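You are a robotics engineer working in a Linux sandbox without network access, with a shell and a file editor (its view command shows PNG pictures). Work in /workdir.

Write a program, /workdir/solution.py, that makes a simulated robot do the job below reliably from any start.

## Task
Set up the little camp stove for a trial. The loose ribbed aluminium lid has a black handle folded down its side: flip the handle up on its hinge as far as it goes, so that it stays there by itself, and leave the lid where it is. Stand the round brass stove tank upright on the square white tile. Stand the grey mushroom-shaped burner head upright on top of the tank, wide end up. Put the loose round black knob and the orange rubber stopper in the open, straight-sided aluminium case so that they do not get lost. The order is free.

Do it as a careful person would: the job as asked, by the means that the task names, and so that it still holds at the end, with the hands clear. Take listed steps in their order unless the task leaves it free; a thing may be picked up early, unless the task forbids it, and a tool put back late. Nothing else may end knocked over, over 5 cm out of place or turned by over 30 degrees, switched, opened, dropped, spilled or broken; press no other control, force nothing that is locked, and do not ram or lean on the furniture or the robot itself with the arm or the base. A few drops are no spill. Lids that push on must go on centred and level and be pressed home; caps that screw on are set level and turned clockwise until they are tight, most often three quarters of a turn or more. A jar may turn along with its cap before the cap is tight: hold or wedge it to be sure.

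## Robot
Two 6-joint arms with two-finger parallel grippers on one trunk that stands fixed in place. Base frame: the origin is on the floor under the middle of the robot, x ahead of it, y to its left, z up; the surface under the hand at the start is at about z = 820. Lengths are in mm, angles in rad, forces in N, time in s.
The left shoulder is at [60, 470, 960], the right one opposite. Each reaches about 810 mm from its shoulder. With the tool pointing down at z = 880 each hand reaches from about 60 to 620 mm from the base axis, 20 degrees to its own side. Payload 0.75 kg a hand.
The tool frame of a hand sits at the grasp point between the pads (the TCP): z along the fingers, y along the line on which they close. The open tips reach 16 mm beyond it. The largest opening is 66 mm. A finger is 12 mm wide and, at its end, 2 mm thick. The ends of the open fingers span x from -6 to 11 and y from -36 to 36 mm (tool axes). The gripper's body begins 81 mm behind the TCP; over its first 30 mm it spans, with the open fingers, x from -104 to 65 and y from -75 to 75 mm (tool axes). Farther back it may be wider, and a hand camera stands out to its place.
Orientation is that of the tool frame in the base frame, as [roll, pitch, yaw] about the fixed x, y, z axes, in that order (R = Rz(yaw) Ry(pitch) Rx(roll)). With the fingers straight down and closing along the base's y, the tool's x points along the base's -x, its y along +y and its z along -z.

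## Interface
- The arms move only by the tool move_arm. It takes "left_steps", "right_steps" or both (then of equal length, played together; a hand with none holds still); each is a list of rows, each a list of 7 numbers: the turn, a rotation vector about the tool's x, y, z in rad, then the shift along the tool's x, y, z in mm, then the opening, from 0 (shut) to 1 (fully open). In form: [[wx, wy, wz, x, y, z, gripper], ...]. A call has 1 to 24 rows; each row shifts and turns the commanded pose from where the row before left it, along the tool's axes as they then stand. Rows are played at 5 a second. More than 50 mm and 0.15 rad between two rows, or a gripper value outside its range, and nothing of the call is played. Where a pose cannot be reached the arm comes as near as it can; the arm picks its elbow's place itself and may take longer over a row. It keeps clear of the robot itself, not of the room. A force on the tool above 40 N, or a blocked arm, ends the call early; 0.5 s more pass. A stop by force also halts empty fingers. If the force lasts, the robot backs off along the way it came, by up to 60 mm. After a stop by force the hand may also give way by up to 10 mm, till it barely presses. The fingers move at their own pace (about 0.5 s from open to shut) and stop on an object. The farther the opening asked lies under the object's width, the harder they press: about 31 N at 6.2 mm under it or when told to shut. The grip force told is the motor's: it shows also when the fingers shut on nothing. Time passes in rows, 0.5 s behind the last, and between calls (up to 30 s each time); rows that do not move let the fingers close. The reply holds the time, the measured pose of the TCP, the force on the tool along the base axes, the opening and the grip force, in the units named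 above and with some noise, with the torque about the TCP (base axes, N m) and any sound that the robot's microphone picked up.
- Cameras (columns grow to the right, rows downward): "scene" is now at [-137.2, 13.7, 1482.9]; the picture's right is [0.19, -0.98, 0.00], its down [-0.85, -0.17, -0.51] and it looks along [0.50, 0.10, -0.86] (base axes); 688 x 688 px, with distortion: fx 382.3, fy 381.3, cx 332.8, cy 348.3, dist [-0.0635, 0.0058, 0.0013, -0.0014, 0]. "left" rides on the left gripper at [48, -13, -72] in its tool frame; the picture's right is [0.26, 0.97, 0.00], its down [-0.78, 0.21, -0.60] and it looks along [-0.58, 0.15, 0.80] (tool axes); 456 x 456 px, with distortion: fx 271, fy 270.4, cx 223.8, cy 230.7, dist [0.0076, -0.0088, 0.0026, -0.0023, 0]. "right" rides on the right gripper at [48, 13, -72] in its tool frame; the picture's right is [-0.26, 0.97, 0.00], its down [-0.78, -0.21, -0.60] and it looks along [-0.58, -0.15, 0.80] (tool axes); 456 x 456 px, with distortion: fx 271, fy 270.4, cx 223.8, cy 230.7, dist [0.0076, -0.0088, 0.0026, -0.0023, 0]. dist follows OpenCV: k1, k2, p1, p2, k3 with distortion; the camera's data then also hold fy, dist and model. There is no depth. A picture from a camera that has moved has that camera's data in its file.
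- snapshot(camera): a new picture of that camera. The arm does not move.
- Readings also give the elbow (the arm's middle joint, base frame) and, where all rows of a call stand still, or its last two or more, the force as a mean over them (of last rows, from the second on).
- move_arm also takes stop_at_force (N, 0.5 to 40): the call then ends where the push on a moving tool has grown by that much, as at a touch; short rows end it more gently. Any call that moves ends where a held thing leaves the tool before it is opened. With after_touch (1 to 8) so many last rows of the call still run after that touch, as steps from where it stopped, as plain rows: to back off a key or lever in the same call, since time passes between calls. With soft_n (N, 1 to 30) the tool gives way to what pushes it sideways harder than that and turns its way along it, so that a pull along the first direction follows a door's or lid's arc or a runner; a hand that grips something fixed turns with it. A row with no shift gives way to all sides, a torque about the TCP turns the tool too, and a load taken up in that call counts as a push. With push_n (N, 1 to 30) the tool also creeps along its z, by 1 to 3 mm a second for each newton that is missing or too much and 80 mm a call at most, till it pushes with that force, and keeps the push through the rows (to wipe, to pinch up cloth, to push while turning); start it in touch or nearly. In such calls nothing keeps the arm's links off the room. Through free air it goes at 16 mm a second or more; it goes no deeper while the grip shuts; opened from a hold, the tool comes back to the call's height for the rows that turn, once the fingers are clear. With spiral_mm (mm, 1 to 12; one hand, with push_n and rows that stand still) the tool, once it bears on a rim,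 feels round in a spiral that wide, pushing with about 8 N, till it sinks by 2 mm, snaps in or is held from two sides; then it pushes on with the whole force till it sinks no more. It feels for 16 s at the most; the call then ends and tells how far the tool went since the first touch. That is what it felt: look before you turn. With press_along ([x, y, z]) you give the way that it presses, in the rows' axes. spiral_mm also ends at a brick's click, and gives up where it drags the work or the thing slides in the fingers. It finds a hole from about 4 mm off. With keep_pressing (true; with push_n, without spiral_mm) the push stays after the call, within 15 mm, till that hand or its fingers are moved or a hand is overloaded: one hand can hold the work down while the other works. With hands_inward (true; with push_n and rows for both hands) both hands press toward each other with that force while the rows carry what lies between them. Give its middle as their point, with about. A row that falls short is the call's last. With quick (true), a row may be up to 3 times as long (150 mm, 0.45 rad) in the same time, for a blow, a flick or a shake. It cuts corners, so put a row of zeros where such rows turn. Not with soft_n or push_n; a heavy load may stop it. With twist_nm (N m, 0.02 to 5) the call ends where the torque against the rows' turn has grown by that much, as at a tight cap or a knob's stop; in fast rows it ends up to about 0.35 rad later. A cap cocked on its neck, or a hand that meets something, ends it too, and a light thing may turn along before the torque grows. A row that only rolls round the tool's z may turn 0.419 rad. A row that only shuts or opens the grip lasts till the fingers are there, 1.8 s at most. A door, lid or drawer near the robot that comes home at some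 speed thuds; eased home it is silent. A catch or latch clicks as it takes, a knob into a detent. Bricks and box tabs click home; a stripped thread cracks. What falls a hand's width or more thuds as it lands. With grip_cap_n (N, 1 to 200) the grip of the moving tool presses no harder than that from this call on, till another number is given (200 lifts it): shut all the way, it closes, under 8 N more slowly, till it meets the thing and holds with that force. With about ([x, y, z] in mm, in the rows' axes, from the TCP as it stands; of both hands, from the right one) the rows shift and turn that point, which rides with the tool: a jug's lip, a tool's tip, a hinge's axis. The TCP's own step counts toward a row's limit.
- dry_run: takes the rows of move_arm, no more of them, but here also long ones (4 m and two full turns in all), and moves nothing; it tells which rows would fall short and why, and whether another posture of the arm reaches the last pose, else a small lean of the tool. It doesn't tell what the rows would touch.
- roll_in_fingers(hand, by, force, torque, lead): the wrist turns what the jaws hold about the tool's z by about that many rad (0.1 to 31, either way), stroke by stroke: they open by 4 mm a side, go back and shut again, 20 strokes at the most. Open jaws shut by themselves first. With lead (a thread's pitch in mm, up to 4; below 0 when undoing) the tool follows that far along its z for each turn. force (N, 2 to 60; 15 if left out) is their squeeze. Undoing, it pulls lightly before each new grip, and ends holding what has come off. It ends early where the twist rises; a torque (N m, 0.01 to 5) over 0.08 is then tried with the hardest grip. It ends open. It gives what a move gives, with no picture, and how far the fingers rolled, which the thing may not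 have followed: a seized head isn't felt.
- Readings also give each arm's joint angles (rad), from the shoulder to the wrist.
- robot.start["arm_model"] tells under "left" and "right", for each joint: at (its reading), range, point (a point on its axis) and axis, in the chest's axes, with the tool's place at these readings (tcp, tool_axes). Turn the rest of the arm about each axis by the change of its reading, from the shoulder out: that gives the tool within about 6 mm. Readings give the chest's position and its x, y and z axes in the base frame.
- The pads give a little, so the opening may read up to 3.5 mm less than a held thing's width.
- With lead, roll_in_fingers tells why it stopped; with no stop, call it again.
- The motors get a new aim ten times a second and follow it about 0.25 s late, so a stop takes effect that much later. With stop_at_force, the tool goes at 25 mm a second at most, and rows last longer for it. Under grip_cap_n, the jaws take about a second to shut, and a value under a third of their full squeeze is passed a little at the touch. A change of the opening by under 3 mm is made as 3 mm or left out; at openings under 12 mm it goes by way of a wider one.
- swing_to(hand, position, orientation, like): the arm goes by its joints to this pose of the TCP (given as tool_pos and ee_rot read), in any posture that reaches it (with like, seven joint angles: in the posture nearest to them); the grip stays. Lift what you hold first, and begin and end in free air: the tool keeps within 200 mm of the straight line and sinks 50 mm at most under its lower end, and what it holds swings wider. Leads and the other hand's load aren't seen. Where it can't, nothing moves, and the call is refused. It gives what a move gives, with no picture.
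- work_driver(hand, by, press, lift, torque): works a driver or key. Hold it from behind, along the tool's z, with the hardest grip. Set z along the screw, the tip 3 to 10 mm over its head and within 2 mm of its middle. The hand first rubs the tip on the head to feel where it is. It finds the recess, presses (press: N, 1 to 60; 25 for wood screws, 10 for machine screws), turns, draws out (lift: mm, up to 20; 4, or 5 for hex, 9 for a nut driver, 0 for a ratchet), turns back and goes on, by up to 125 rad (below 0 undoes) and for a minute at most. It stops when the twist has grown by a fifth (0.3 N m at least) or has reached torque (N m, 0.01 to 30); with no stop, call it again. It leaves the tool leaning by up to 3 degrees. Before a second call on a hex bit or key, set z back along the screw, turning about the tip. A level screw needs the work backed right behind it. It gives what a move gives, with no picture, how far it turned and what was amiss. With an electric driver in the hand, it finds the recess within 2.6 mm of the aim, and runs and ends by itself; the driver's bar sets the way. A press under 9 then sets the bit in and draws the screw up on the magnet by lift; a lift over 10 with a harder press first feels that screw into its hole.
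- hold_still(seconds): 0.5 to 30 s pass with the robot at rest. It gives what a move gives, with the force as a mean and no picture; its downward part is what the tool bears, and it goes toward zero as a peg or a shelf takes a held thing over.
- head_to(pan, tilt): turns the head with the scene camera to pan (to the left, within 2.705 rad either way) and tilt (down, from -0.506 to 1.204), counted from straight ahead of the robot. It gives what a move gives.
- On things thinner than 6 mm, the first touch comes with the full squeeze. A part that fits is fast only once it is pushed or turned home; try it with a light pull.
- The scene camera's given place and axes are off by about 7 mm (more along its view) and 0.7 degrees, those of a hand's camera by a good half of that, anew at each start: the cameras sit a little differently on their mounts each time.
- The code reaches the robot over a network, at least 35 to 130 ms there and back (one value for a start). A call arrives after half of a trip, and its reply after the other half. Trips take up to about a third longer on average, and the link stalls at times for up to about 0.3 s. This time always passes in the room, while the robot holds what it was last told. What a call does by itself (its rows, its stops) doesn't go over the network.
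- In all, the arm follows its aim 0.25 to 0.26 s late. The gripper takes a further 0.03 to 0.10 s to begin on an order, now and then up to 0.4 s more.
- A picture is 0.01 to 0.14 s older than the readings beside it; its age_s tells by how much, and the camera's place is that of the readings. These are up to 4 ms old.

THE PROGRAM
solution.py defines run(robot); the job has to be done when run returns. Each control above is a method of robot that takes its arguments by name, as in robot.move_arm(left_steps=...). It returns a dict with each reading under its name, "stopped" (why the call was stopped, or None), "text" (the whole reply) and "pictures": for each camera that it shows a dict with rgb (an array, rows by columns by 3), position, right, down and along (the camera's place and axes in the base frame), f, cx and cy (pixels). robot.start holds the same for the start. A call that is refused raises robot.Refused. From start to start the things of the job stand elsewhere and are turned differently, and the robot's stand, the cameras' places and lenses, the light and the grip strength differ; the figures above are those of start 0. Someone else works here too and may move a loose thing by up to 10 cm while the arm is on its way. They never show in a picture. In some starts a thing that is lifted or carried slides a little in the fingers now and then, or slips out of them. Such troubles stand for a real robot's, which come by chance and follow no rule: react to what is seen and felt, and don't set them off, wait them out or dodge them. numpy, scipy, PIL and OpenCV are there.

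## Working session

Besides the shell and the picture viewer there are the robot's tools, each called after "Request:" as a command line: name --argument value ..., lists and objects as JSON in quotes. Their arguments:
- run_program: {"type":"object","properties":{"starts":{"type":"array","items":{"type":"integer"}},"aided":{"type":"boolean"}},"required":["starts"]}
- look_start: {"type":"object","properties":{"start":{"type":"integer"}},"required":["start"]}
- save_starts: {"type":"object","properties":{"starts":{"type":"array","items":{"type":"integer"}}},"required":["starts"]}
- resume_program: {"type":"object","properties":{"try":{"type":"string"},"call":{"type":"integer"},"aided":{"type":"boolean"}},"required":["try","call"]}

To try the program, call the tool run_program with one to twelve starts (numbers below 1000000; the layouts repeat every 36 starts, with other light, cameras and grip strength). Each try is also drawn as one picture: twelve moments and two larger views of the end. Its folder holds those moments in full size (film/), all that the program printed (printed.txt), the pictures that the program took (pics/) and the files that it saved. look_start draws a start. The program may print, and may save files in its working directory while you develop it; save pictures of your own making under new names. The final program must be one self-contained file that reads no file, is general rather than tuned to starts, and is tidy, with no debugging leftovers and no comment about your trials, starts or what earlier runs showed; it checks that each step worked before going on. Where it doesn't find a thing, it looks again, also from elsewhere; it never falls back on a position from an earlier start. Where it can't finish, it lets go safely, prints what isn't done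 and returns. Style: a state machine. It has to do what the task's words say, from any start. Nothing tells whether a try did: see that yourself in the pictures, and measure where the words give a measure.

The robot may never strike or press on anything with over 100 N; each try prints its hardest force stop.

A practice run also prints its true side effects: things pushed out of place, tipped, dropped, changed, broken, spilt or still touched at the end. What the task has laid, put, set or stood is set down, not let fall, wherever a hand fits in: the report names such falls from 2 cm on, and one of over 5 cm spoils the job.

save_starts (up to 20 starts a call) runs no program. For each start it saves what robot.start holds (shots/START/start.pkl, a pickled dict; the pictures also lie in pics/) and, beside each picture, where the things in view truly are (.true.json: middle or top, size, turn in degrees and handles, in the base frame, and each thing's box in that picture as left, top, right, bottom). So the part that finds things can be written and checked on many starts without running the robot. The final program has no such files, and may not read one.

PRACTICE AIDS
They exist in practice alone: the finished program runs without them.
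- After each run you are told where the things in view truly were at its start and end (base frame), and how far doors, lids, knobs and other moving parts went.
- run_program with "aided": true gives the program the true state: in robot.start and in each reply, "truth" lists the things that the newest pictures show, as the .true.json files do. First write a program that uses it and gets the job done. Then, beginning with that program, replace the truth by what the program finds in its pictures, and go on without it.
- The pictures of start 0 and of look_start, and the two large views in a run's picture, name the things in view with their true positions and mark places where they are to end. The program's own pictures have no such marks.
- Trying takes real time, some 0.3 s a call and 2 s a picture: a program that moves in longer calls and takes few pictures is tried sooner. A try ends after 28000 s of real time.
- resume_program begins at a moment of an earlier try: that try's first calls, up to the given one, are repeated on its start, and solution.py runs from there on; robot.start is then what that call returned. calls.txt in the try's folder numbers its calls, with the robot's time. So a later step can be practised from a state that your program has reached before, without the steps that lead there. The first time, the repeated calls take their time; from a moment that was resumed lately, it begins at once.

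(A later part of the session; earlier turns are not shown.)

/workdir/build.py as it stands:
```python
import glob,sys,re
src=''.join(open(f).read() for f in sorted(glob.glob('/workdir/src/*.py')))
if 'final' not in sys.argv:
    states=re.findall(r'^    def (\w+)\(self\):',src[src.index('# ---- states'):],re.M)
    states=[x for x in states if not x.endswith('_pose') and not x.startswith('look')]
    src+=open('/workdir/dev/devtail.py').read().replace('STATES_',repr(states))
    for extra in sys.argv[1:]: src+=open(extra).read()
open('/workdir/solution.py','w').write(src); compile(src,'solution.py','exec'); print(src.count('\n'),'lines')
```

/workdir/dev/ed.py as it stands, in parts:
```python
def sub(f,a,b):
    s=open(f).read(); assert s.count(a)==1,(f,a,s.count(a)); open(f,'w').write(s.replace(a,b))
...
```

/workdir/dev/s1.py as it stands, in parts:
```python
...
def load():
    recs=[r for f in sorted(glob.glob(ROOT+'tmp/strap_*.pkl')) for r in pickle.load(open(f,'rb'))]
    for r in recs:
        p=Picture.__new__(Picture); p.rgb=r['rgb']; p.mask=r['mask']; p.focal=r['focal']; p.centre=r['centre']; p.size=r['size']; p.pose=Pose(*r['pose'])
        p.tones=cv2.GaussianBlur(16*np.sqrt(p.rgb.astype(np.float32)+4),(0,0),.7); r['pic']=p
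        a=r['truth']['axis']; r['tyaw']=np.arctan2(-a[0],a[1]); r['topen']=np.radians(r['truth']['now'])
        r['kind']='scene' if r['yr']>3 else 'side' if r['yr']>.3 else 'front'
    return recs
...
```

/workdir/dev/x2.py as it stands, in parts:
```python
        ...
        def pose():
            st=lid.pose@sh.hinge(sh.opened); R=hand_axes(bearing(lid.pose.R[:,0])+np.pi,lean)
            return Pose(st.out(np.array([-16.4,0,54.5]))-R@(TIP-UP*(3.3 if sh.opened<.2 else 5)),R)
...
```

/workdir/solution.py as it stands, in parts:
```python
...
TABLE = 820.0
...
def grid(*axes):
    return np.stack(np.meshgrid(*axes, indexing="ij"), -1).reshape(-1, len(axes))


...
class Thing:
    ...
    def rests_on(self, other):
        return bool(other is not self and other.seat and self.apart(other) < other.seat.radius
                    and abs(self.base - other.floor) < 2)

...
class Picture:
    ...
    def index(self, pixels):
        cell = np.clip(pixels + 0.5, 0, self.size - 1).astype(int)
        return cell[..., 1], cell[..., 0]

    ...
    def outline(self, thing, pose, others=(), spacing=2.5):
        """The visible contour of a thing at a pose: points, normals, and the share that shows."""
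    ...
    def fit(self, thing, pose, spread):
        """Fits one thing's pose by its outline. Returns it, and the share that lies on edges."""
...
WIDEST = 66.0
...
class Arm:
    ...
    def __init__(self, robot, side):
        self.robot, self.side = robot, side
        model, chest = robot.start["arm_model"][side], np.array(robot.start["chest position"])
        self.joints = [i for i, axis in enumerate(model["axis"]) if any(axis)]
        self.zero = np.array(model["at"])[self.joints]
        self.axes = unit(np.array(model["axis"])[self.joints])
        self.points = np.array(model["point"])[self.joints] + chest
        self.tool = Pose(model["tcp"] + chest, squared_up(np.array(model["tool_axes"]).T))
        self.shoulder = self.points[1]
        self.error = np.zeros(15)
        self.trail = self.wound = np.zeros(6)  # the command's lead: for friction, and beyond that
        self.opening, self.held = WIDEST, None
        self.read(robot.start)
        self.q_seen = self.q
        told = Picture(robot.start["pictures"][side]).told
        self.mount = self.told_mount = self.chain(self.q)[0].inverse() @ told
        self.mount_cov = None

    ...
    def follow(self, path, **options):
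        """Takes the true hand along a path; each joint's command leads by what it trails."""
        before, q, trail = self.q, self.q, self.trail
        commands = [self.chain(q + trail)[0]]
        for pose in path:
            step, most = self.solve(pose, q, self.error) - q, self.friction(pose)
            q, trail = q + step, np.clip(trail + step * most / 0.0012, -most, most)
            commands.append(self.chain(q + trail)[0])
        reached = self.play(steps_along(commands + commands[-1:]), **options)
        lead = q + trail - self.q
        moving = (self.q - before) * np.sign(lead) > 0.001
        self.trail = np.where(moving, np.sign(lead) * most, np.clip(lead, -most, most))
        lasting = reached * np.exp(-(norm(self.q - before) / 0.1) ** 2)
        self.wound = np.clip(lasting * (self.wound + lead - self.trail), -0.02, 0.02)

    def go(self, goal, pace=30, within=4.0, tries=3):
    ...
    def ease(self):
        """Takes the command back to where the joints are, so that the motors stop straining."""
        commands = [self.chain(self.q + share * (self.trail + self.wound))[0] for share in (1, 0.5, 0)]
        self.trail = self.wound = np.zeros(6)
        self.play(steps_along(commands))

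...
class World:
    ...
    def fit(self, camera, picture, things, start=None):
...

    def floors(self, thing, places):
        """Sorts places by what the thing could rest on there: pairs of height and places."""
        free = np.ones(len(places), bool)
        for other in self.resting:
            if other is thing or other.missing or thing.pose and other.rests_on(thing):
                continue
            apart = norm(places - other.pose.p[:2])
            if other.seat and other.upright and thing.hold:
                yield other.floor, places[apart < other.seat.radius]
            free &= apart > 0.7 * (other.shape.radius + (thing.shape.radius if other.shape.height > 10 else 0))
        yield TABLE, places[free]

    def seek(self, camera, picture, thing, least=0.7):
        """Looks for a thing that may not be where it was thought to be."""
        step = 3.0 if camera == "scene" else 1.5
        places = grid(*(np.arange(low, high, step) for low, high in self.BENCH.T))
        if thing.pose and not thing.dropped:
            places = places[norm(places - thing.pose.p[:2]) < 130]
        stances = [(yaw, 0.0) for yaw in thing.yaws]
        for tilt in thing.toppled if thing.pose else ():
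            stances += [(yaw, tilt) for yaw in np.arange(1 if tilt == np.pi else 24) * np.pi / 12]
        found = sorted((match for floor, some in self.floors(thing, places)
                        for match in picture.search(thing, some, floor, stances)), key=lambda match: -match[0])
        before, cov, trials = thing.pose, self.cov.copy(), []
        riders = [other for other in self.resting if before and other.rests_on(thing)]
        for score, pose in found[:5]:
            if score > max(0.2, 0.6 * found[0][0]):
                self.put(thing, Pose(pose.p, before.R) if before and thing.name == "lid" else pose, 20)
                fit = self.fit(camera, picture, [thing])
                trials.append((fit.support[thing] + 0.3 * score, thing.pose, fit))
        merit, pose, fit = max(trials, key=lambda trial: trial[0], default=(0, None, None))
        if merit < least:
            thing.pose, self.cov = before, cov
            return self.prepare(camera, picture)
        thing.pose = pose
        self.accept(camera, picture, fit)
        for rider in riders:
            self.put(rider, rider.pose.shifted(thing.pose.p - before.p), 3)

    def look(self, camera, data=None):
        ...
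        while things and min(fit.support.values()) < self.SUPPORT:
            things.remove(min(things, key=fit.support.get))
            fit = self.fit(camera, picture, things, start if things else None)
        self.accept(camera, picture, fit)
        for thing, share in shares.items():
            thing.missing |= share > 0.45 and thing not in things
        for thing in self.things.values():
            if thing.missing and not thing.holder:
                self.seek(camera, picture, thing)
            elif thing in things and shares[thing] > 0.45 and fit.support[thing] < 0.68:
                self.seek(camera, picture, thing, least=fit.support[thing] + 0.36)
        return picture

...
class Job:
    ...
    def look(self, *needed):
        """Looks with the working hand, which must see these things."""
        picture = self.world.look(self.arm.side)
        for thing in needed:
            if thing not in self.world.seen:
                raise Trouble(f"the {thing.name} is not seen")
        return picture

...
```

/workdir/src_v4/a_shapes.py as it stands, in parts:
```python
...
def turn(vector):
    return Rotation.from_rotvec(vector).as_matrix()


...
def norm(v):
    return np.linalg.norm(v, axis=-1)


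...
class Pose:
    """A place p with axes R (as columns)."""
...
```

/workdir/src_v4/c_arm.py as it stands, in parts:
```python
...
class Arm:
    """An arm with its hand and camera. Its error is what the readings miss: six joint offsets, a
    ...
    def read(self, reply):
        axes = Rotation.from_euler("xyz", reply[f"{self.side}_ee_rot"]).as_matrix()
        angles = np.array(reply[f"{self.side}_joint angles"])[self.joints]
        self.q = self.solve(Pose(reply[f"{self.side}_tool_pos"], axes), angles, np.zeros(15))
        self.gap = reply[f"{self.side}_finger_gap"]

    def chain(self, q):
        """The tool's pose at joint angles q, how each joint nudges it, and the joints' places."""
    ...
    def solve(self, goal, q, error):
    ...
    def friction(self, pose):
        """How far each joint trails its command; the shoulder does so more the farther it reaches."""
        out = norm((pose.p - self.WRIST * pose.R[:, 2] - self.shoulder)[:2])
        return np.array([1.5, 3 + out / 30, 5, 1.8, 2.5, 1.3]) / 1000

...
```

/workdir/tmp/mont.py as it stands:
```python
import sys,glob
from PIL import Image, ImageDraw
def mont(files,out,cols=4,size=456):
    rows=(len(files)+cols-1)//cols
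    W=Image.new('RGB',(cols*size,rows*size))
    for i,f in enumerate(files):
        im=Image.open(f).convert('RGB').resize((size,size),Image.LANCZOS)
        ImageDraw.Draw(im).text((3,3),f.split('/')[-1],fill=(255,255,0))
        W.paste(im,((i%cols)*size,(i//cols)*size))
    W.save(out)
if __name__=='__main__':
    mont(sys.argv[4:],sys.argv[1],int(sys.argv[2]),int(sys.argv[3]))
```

```bash
cd /workdir && head -12 runs/021_start2032/log.txt | cut -c1-200; grep "look scene" runs/021_start2032/log.txt | head -6; cat > dev/w1.py <<'E'
import sys,pickle,numpy as np
sys.path.insert(0,'/workdir')
np.set_printoptions(linewidth=200,suppress=True,precision=1)
d,side,a,b=sys.argv[1],sys.argv[2],int(sys.argv[3]),int(sys.argv[4])
ns={}; exec(''.join(open('/workdir/src/'+f).read() for f in ['a_shapes.py','b_picture.py','c_arm.py']),ns); globals().update(ns)
st,log=pickle.load(open(f'/workdir/runs/{d}/log.pkl','rb'))
class R: start=st
arm=Arm(R,side); cmd=arm.chain(arm.q)[0]; qc=arm.q
for n,(name,k,rep) in enumerate(log,1):
    if name=='move_arm' and f'{side}_steps' in k:
        for r in k[f'{side}_steps']: cmd=cmd@Pose(r[3:6],turn(r[:3]))
        q0=arm.q; arm.read(rep)
        if rep['stopped']: cmd=arm.chain(arm.q)[0]
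        qc0=qc; qc=arm.solve(cmd,arm.q,np.zeros(15))
        if a<=n<=b: print(n,len(k[f'{side}_steps']),'lead',1000*(qc-arm.q),'dcmd',1000*(qc-qc0),'dq',1000*(arm.q-q0),np.array(rep[f'{side}_tool_pos']),arm.gap,'reach' in rep['text'])
print(1000*arm.friction(cmd))
E
python3 dev/w1.py 021_start2032 left 165 190; python3 dev/w1.py 021_start2032 left 226 237
```

```text
#0 t=0 cpu=1 BEGIN 
  #0 look scene:  ; he87
  #0 look left: ti58 li14 ca14 st0 he14 ; ti100 ca93 st100 he97 MISSING lid
  #0 look right: ta33 st33 kn34 ; ta92 st100 kn98 MISSING lid
#0 t=0 cpu=10 SURVEY 
    #1 l at [ 238.8  430.9 1060. ] miss [ 1.2 -0.9  0. ] ang 0.8 gap 66.0 F [10.7, -3.1, 5.5]
    #3 r at [ 239.7 -429.5 1058.8] miss [ 0.3 -0.5  1.2] ang 0.9 gap 66.0 F [10.5, 4.0, 5.2]
  #4 look scene: ti100 ta100 li55 ca79 st100 kn100 he84
    strap False open 0.0 yaw 0.0 true None None None
#4 t=20.8 cpu=13 CHOOSE 
   est  ti[485.2 303.7 823. ] ta[311.2 -54.  853. ] li[516.7 142.7 848.3] ca[451.9 131.  857.5] st[361.1  86.3 832.9] kn[ 316.  -163.9  829. ] he[368.4 279.  845. ]
#4 t=20.8 cpu=13 APPROACH tank
  #0 look scene:  ; he87
  #4 look scene: ti100 ta100 li55 ca79 st100 kn100 he84
  #48 look scene: ti100 ta100 li47 ca81 st100 kn100 he84
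  #99 look scene: ti100 ta100 li48 ca76 st100 he85
  #141 look scene: ti100 ta100 li38 ca80 st100 he86 ; ti100 ta100 ca80 st100 he88 MISSING lid
  #195 look scene: ti100 ta100 li99 ca82 st100 he87
165 7 lead [  0.  -26.2 -18.   -2.4  17.7  -2.6] dcmd [  0.8 -92.4 -96.1   1.8 188.5  -1.4] dq [ -0.9 -94.3 -92.   -0.3 185.6  -3.9] [367.5 274.4 935.2] 45.3 False
166 24 lead [  1.2   4.5 -11.6  -8.5   7.9   1.3] dcmd [ -149.9   248.3  -393.      5.8   183.1 -1796.2] dq [ -151.    217.5  -399.4    11.9   192.8 -1800.1] [461.6 291.5 960.5] 45.3 False
167 10 lead [ 2.3  1.8 -7.8 -7.8  2.8  2.1] dcmd [ -24.7   59.5 -109.5   -4.4   52.2 -397.5] dq [ -25.8   62.3 -113.4   -5.    57.4 -398.2] [483.  296.4 965.5] 45.3 False
169 5 lead [ 1.7  3.4  2.6 -6.8 -3.3  4.9] dcmd [ -3.    6.7  70.1  10.2 -82.2  -1.9] dq [ -2.5   5.1  59.8   9.1 -76.2  -4.7] [482.6 296.  945.6] 45.3 False
170 2 lead [  6.3   4.7  -0.9 -11.8   2.5  11.4] dcmd [ 4.4  3.   6.9 -4.3 -3.6  7.5] dq [-0.1  1.7 10.4  0.7 -9.4  1. ] [481.7 296.3 941.8] 45.3 False
171 2 lead [  4.8   5.3 -12.1  -6.6   8.4   1.1] dcmd [  4.7   1.2 -13.4  -2.5   5.8   6.5] dq [ 6.2  0.5 -2.2 -7.7 -0.  16.8] [481.7 294.9 942.1] 45.3 False
173 2 lead [ -0.1   7.2 -14.1  -3.3  11.2  -2. ] dcmd [ -7.1   2.3  -3.    2.5   9.8 -14.1] dq [ -2.3   0.5  -1.   -0.9   6.9 -11. ] [481.1 296.4 942.2] 45.3 False
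174 2 lead [  3.5   5.4 -11.  -11.    5.4   4.2] dcmd [ 2.1  3.4 -5.8  3.7  6.2  2.8] dq [-1.4  5.2 -9.  11.5 12.  -3.4] [480.5 294.9 942.6] 45.3 False
176 2 lead [  2.8 -35.1   1.7 -11.9  -4.3   4.9] dcmd [ -4.2 -40.1  16.7  -7.6 -10.    0.2] dq [-3.5  0.4  4.  -6.8 -0.3 -0.5] [480.6 298.  941.2] 45.3 False
177 2 lead [  6.3 -37.3   2.4  -9.7  -5.7   9.2] dcmd [ 5.5 -2.9  0.6  0.5 -6.8  4.7] dq [ 2.  -0.8 -0.1 -1.7 -5.3  0.4] [481.4 297.1 941.5] 45.3 False
178 2 lead [  7.4 -32.9  -5.2  -6.2   7.7  11.1] dcmd [ 3.5 -2.1  0.6  3.1 -1.4  4.3] dq [  2.4  -6.5   8.3  -0.4 -14.9   2.3] [481.8 295.9 942. ] 45.3 False
180 2 lead [  1.    5.8 -11.5  -7.2   7.7   2.2] dcmd [ -5.5  42.7 -10.6  -1.3  14.5  -1. ] dq [ 0.9  4.  -4.3 -0.3 14.4  7.9] [480.  296.2 941.5] 45.3 False
181 2 lead [ 2.7  2.6 -8.9 -5.3  3.4  1.1] dcmd [ 2.6  2.9 -7.1  0.2  3.3 -4.7] dq [ 0.8  6.1 -9.7 -1.8  7.6 -3.6] [480.9 295.8 941.5] 45.3 False
182 2 lead [  4.7 -37.7   1.6  -6.9   1.7   2. ] dcmd [  0.9 -40.   12.3   1.8  -4.9  -1. ] dq [-1.1  0.2  1.8  3.4 -3.2 -1.9] [481.  295.6 940.9] 45.3 False
184 4 lead [  1.7   0.7   0.3 -10.2   2.2   5.8] dcmd [ -7.4  37.1  23.2   0.3 -32.5  -4.7] dq [ -4.4  -1.3  24.6   3.7 -32.9  -8.5] [481.4 296.9 934.3] 45.3 False
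185 2 lead [  6.1   5.9 -12.3 -12.5   7.3   5.5] dcmd [  5.1   4.4 -12.   -3.7   3.8   7.7] dq [ 0.7 -0.8  0.5 -1.4 -1.3  8. ] [481.5 296.8 934.5] 45.3 False
186 2 lead [  8.5   6.7  -7.8 -10.3   1.9   6. ] dcmd [ 4.4  5.1 -2.8 -1.6  2.5 -0.6] dq [ 2.   4.3 -7.3 -3.7  7.9 -1. ] [481.7 296.5 934.6] 45.3 False
187 2 lead [ -3.7 -18.4   1.3  -8.3   0.1  -0.1] dcmd [-20.9 -25.2   9.3   0.7  -7.1 -15.5] dq [-8.7 -0.1  0.3 -1.3 -5.3 -9.5] [484.2 300.1 934.5] 45.3 False
188 3 lead [  1.8 -17.5  -0.5  -8.1   0.7   5.4] dcmd [-0.  0.  0.  0. -0. -0.] dq [-5.5 -0.9  1.8 -0.2 -0.6 -5.5] [484.8 302.6 934.4] 60.3 False
189 7 lead [  4.3 -35.1  -5.2 -10.    2.3   4.6] dcmd [  0.9 -40.9 -71.9  -0.1  91.7   0.4] dq [ -1.6 -23.3 -67.2   1.8  90.1   1.1] [484.9 302.8 964.9] 60.3 False
190 6 lead [  5.7 -27.4 -15.1  -8.1  11.4   3.2] dcmd [   1.1  -16.5 -158.5    0.   175.     1.3] dq [  -0.2  -24.2 -148.6   -1.8  165.9    2.7] [ 484.6  303.3 1020.4] 60.3 False
[1.5 8.9 5.  1.8 2.5 1.3]
226 2 lead [  3.3 -21.8  -7.6 -13.7   5.1   3.9] dcmd [-3.2  5.3 -4.3 -2.   2.  -4.7] dq [-4.2 -0.9  1.3 -1.7 -1.4 -0.9] [481.7 296.9 942.6] 46.0 False
227 2 lead [  8.2   3.2 -13.3 -13.5   8.5   7.6] dcmd [ 4.7 24.9 -6.6  0.8  3.6  3.4] dq [-0.2 -0.1 -0.9  0.6  0.1 -0.2] [481.9 296.8 942.9] 46.0 False
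228 2 lead [  7.6   5.9 -14.7  -9.4  12.2   6.1] dcmd [ 5.  13.2 -2.9 -0.5  3.4  3.7] dq [ 5.5 10.5 -1.5 -4.6 -0.3  5.1] [481.5 295.2 938.5] 46.0 False
229 2 lead [  8.1 -34.5 -14.3 -11.3   7.5   3.5] dcmd [ -0.5 -44.9  -2.2   4.3   3.9  -2.5] dq [-1.  -4.5 -2.6  6.2  8.6  0.1] [480.4 294.8 941.4] 46.0 False
231 4 lead [  3.2   5.7  -3.5 -10.8   4.7   6.2] dcmd [ -7.9  39.9  31.4  -4.2 -31.6  -5.8] dq [ -3.   -0.4  20.6  -4.6 -28.8  -8.5] [481.3 297.  935.5] 46.0 False
232 2 lead [  6.8  10.  -11.5  -7.3   3.7   7.8] dcmd [ 3.6  4.5 -8.1  3.6 -1.5  6.7] dq [ 0.1  0.3 -0.1  0.  -0.5  5.1] [481.4 296.9 935.4] 46.0 False
233 2 lead [ 8.7 10.5 -9.  -5.4  2.4  3.1] dcmd [ 3.5  4.2 -3.5  3.  -1.   1.7] dq [ 1.5  3.6 -6.   1.1  0.3  6.4] [482.5 295.5 935.5] 45.9 False
234 2 lead [ -2.6 -18.7   4.7 -16.6  -0.5   7.9] dcmd [-21.2 -28.1  12.5  -8.4  -5.9 -10.9] dq [ -9.9   1.1  -1.2   2.8  -3.  -15.6] [484.9 298.9 935.4] 45.9 False
235 3 lead [  1.3 -17.1   1.7 -10.6   1.2   6.4] dcmd [-0.  0. -0.  0.  0. -0.] dq [-3.9 -1.6  3.  -6.  -1.7  1.5] [485.5 301.8 935.2] 60.0 False
236 7 lead [  2.7 -29.2 -17.1 -10.8  10.8   5.6] dcmd [  0.1 -44.7 -66.1  -0.5  90.1   1.3] dq [ -1.2 -32.6 -47.3  -0.4  80.5   2.1] [482.8 303.2 963.9] 60.0 False
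237 6 lead [  5.9 -28.7 -19.9 -12.2  12.8   5.2] dcmd [  -0.3  -25.4 -145.1   -0.4  170.7    2.3] dq [  -3.5  -25.9 -142.3    1.   168.6    2.7] [ 481.8  304.8 1018.1] 60.0 False
[1.5 8.9 5.  1.8 2.5 1.3]
```

```bash
cd /workdir/runs/021_start2032 && python3 /workdir/tmp/mont.py /workdir/tmp/m.png 2 688 ov000_scene.jpg ov004_scene.jpg
```

```text
(no output)
```

View /workdir/tmp/m.png

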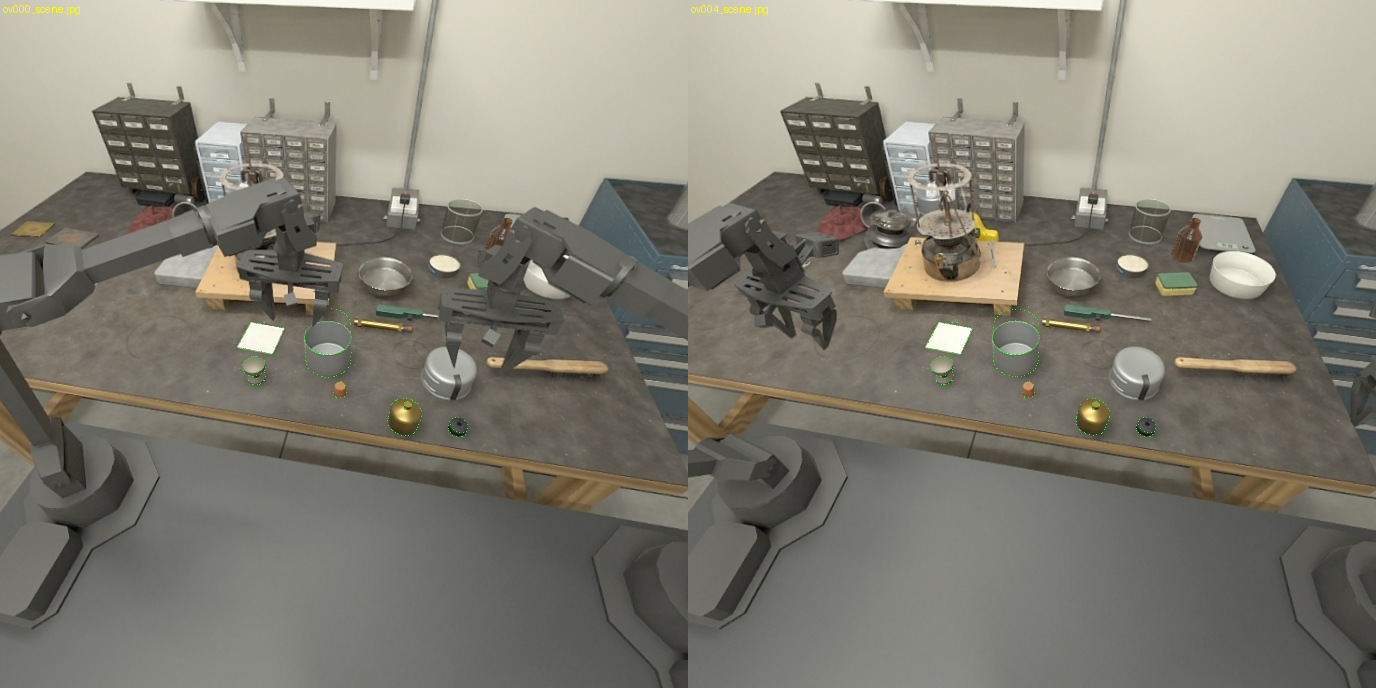

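```bash
cd /workdir && cat dev/ed.py; cat > dev/w2.py <<'E'
# hand jump (by the readings) from before ease to after opening, at each release
import sys,pickle,re,glob,numpy as np
np.set_printoptions(linewidth=200,suppress=True,precision=1)
out={}
for d in sorted(sum((glob.glob(f'/workdir/runs/{a}_start*') for a in sys.argv[1:]),[])):
    st,log=pickle.load(open(d+'/log.pkl','rb'))
    for n,name in re.findall(r'^#(\d+) .* RELEASE (\w+)',open(d+'/log.txt').read(),re.M):
        n=int(n); k=log[n][1]; side='left' if 'left_steps' in k else 'right'
        p=lambda i:np.array(log[i][2][side+'_tool_pos'])
        out.setdefault(name,[]).append((np.linalg.norm((p(n)-p(n-1))[:2]),np.linalg.norm((p(n+1)-p(n-1))[:2]),(p(n+1)-p(n-1))[2]))
for name,v in out.items():
    v=np.array(v); print(name,len(v),'ease',np.sort(v[:,0])[-6:],'mean %.1f'%v[:,0].mean(),'total',np.sort(v[:,1])[-6:],'mean %.1f'%v[:,1].mean(),'z',v[:,2].min(),v[:,2].max())
E
python3 dev/w2.py 018 021
```

```text
def sub(f,a,b):
    s=open(f).read(); assert s.count(a)==1,(f,a,s.count(a)); open(f,'w').write(s.replace(a,b))
A,B,C,D,E,F=[f'/workdir/src/{n}.py' for n in('a_shapes','b_picture','c_arm','d_world','e_plans','f_job')]
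tank 24 ease [0.4 0.5 0.5 1.5 2.  2.6] mean 0.5 total [1.2 1.4 1.6 2.  2.4 3.2] mean 0.9 z -0.3000000000000682 2.3999999999999773
knob 29 ease [1.9 2.1 2.1 2.6 2.8 2.8] mean 1.1 total [2.  2.4 2.9 2.9 3.1 3.4] mean 1.3 z -2.5 6.2000000000000455
stopper 25 ease [1.8 2.  2.  2.2 2.3 2.7] mean 1.2 total [2.4 2.4 2.6 2.8 2.9 2.9] mean 1.5 z -4.0 3.2000000000000455
head 26 ease [2.2 3.2 3.7 3.9 4.2 4.4] mean 1.0 total [2.8 4.  4.3 6.7 6.8 7. ] mean 1.6 z -2.7000000000000455 2.300000000000068
```

```bash
cd /workdir && cat > tmp/e1.py <<'E'
from ed import *
sub(C,"""        self.trail = self.wound = np.zeros(6)  # the command's lead: for friction, and beyond that
        self.opening, self.held = WIDEST, None
        self.read(robot.start)
        self.q_seen = self.q
""","""        self.opening, self.held = WIDEST, None
        self.read(robot.start)
        self.q_seen = self.aim = self.q  # the joints at the last look, and as they are commanded
        self.trail = np.zeros(6)  # the part of the command's lead that friction takes up
""")
sub(C,"""                self.trail = self.wound = np.zeros(6)
                raise""","""                self.aim, self.trail = self.q, np.zeros(6)
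                raise""")
sub(C,"""        commands = [self.chain(q + trail)[0]]
""","""        commands, wound = [self.chain(q + trail)[0]], self.aim - q - trail
""")
sub(C,"""        self.wound = np.clip(lasting * (self.wound + lead - self.trail), -0.02, 0.02)
""","""        self.aim = self.q + self.trail + np.clip(lasting * (wound + lead - self.trail), -0.02, 0.02)
""")
sub(C,"""        commands = [self.chain(self.q + share * (self.trail + self.wound))[0] for share in (1, 0.5, 0)]
        self.trail = self.wound = np.zeros(6)
""","""        commands = [self.chain(q)[0] for q in np.linspace(self.aim, self.q, 3)]
        self.aim, self.trail = self.q, np.zeros(6)
""")
s=open(D).read()
a=s.index("    def floors(self"); b=s.index("        stances = [(yaw, 0.0)")
s=s[:a]+'''    def floors(self, thing, places):
        """Sorts free places by what the thing could rest on there: pairs of height and places."""
        others = [other for other in self.resting
                  if other is not thing and not other.missing and not (thing.pose and other.rests_on(thing))]
        for under in [None] + [other for other in others if thing.hold and other.seat and other.upright]:
            floor = under.floor if under else TABLE
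            free = places[norm(places - under.pose.p[:2]) < under.seat.radius] if under else places
            for other in others:
                if other.top > floor + 1 and not (under and (other is under or under.rests_on(other))):
                    reach = other.shape.radius + (thing.shape.radius if other.shape.height > 10 else 0)
                    free = free[norm(free - other.pose.p[:2]) > 0.7 * reach]
            yield floor, free

    def seek(self, camera, picture, thing, anywhere, least=0.7):
        """Looks for a thing that may not be where it was thought to be: near there, or anywhere."""
        step = 3.0 if camera == "scene" else 1.5
        places = grid(*(np.arange(low, high, step) for low, high in self.BENCH.T))
        if not anywhere:
            places = places[norm(places - thing.pose.p[:2]) < 130]
'''+s[b:]
open(D,'w').write(s)
sub(D,"""            if score > max(0.2, 0.6 * found[0][0]):
""","""            if score > max(0.2, 0.6 * found[0][0]) and picture.outline(thing, pose, self.solids)[2] > 0.25:
""")
sub(D,"""                self.seek(camera, picture, thing)
""","""                self.seek(camera, picture, thing, thing.dropped or not thing.pose)
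""")
sub(D,"""self.seek(camera, picture, thing, least=fit.support[thing] + 0.36)""","""self.seek(camera, picture, thing, camera == "scene", least=fit.support[thing] + 0.36)""")
sub(F,"""            if thing not in self.world.seen:
                raise""","""            if thing not in self.world.seen:
                thing.missing |= thing is self.thing and not thing.holder
                raise""")
E
PYTHONPATH=dev python3 tmp/e1.py && python3 build.py && cat > dev/replay4.py <<'E'
# replays logged replies into the present solution.py, until the calls diverge; prints the dev log
import sys,os,pickle,tempfile
os.environ['OMP_NUM_THREADS']='1'
import numpy as np
ROOT='/workdir/'
class Done(BaseException): pass
class Replay:
    Refused=RuntimeError
    def __init__(s,st,log,stop): s.start=st; s.log=log; s.n=0; s.stop=stop
    def __getattr__(s,name):
        def call(**k):
            if s.n>=min(s.stop,len(s.log)) or s.log[s.n][0]!=name or set(k)!=set(s.log[s.n][1]) or k.get('camera')!=s.log[s.n][1].get('camera'): raise Done()
            rep=s.log[s.n][2]; s.n+=1
            return rep
        return call
stop=int(sys.argv[1])
for d in sys.argv[2:]:
    t=f'/workdir/tmp/rp_{d}'; os.makedirs(t,exist_ok=True); os.chdir(t); ns={}
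    exec(open(ROOT+'solution.py').read(),ns)
    st,log=pickle.load(open(ROOT+f'runs/{d}/log.pkl','rb')); r=Replay(st,log,stop)
    ns['_pickle']=type('x',(),{'dump':staticmethod(lambda *a:None)})
    try: ns['run'](r)
    except Done: pass
    print(d,r.n,len(log),flush=True)
E
(python3 dev/replay4.py 5 021_start2032; grep -v '^    #' tmp/rp_021_start2032/log.txt) & (python3 dev/replay4.py 175 021_start2038;  grep -v '^    #' tmp/rp_021_start2038/log.txt | tail -12) ; wait
```

```text
1760 lines
calls 5 t 29.9 real 12 cpu 13
021_start2032 5 340
#0 t=0 cpu=1 BEGIN 
  #0 look scene:  ; he87
  #0 look left: ti58 li14 ca14 st0 he14 ; ti100 ca93 st100 he97 MISSING lid
  #0 look right: ta33 st33 kn34 ; ta92 st100 kn98 MISSING lid
#0 t=0 cpu=9 SURVEY 
  #4 look scene: ti100 ta100 li55 ca79 st100 kn100 he84 ; li98
    strap True open 0.0 yaw -167.9 true None None None
#4 t=20.8 cpu=12 CHOOSE 
   est  ti[485.2 303.8 823. ] ta[310.9 -53.7 853. ] li[ 440.4 -143.   848.3] ca[451.7 131.  857.5] st[360.8  86.5 832.9] kn[ 315.5 -163.5  829. ] he[368.4 279.1 845. ]
#4 t=20.8 cpu=12 APPROACH tank
   plan 2.3 left tile [-64.4  17.2]
calls 172 t 272.0 real 41 cpu 42
021_start2038 172 292
   settings [0. 0. 0.] [-0.  0.  0.] thing [308.2 348.6 917.3] true None
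    open 60.2 -> 60.5
    open 66.0 -> 66.0
  #170 look left: ti100 ta79 ca71 he65 ; he54
#170 t=266.0 cpu=40 SURVEY head
  #172 look scene: ti100 ta100 li94 ca89 st100 kn100 he86
    strap True open 0.3 yaw -167.8 true None None None
#172 t=272.0 cpu=42 CHOOSE head
   est  ti[307.  348.7 822.9] ta[307.2 348.1 859. ] li[384.5 -97.2 848.4] ca[411.4 168.8 857.4] st[430.  195.6 836.5] kn[416.7 158.6 832.9] he[308.4 348.6 917. ]
#172 t=272.0 cpu=42 VIEW_HANDLE lid
#172 t=272.0 cpu=42 REACH_HANDLE lid
   plan 17.7 right (np.float64(3.141592653589793), np.float64(-0.05)) 0.73
```

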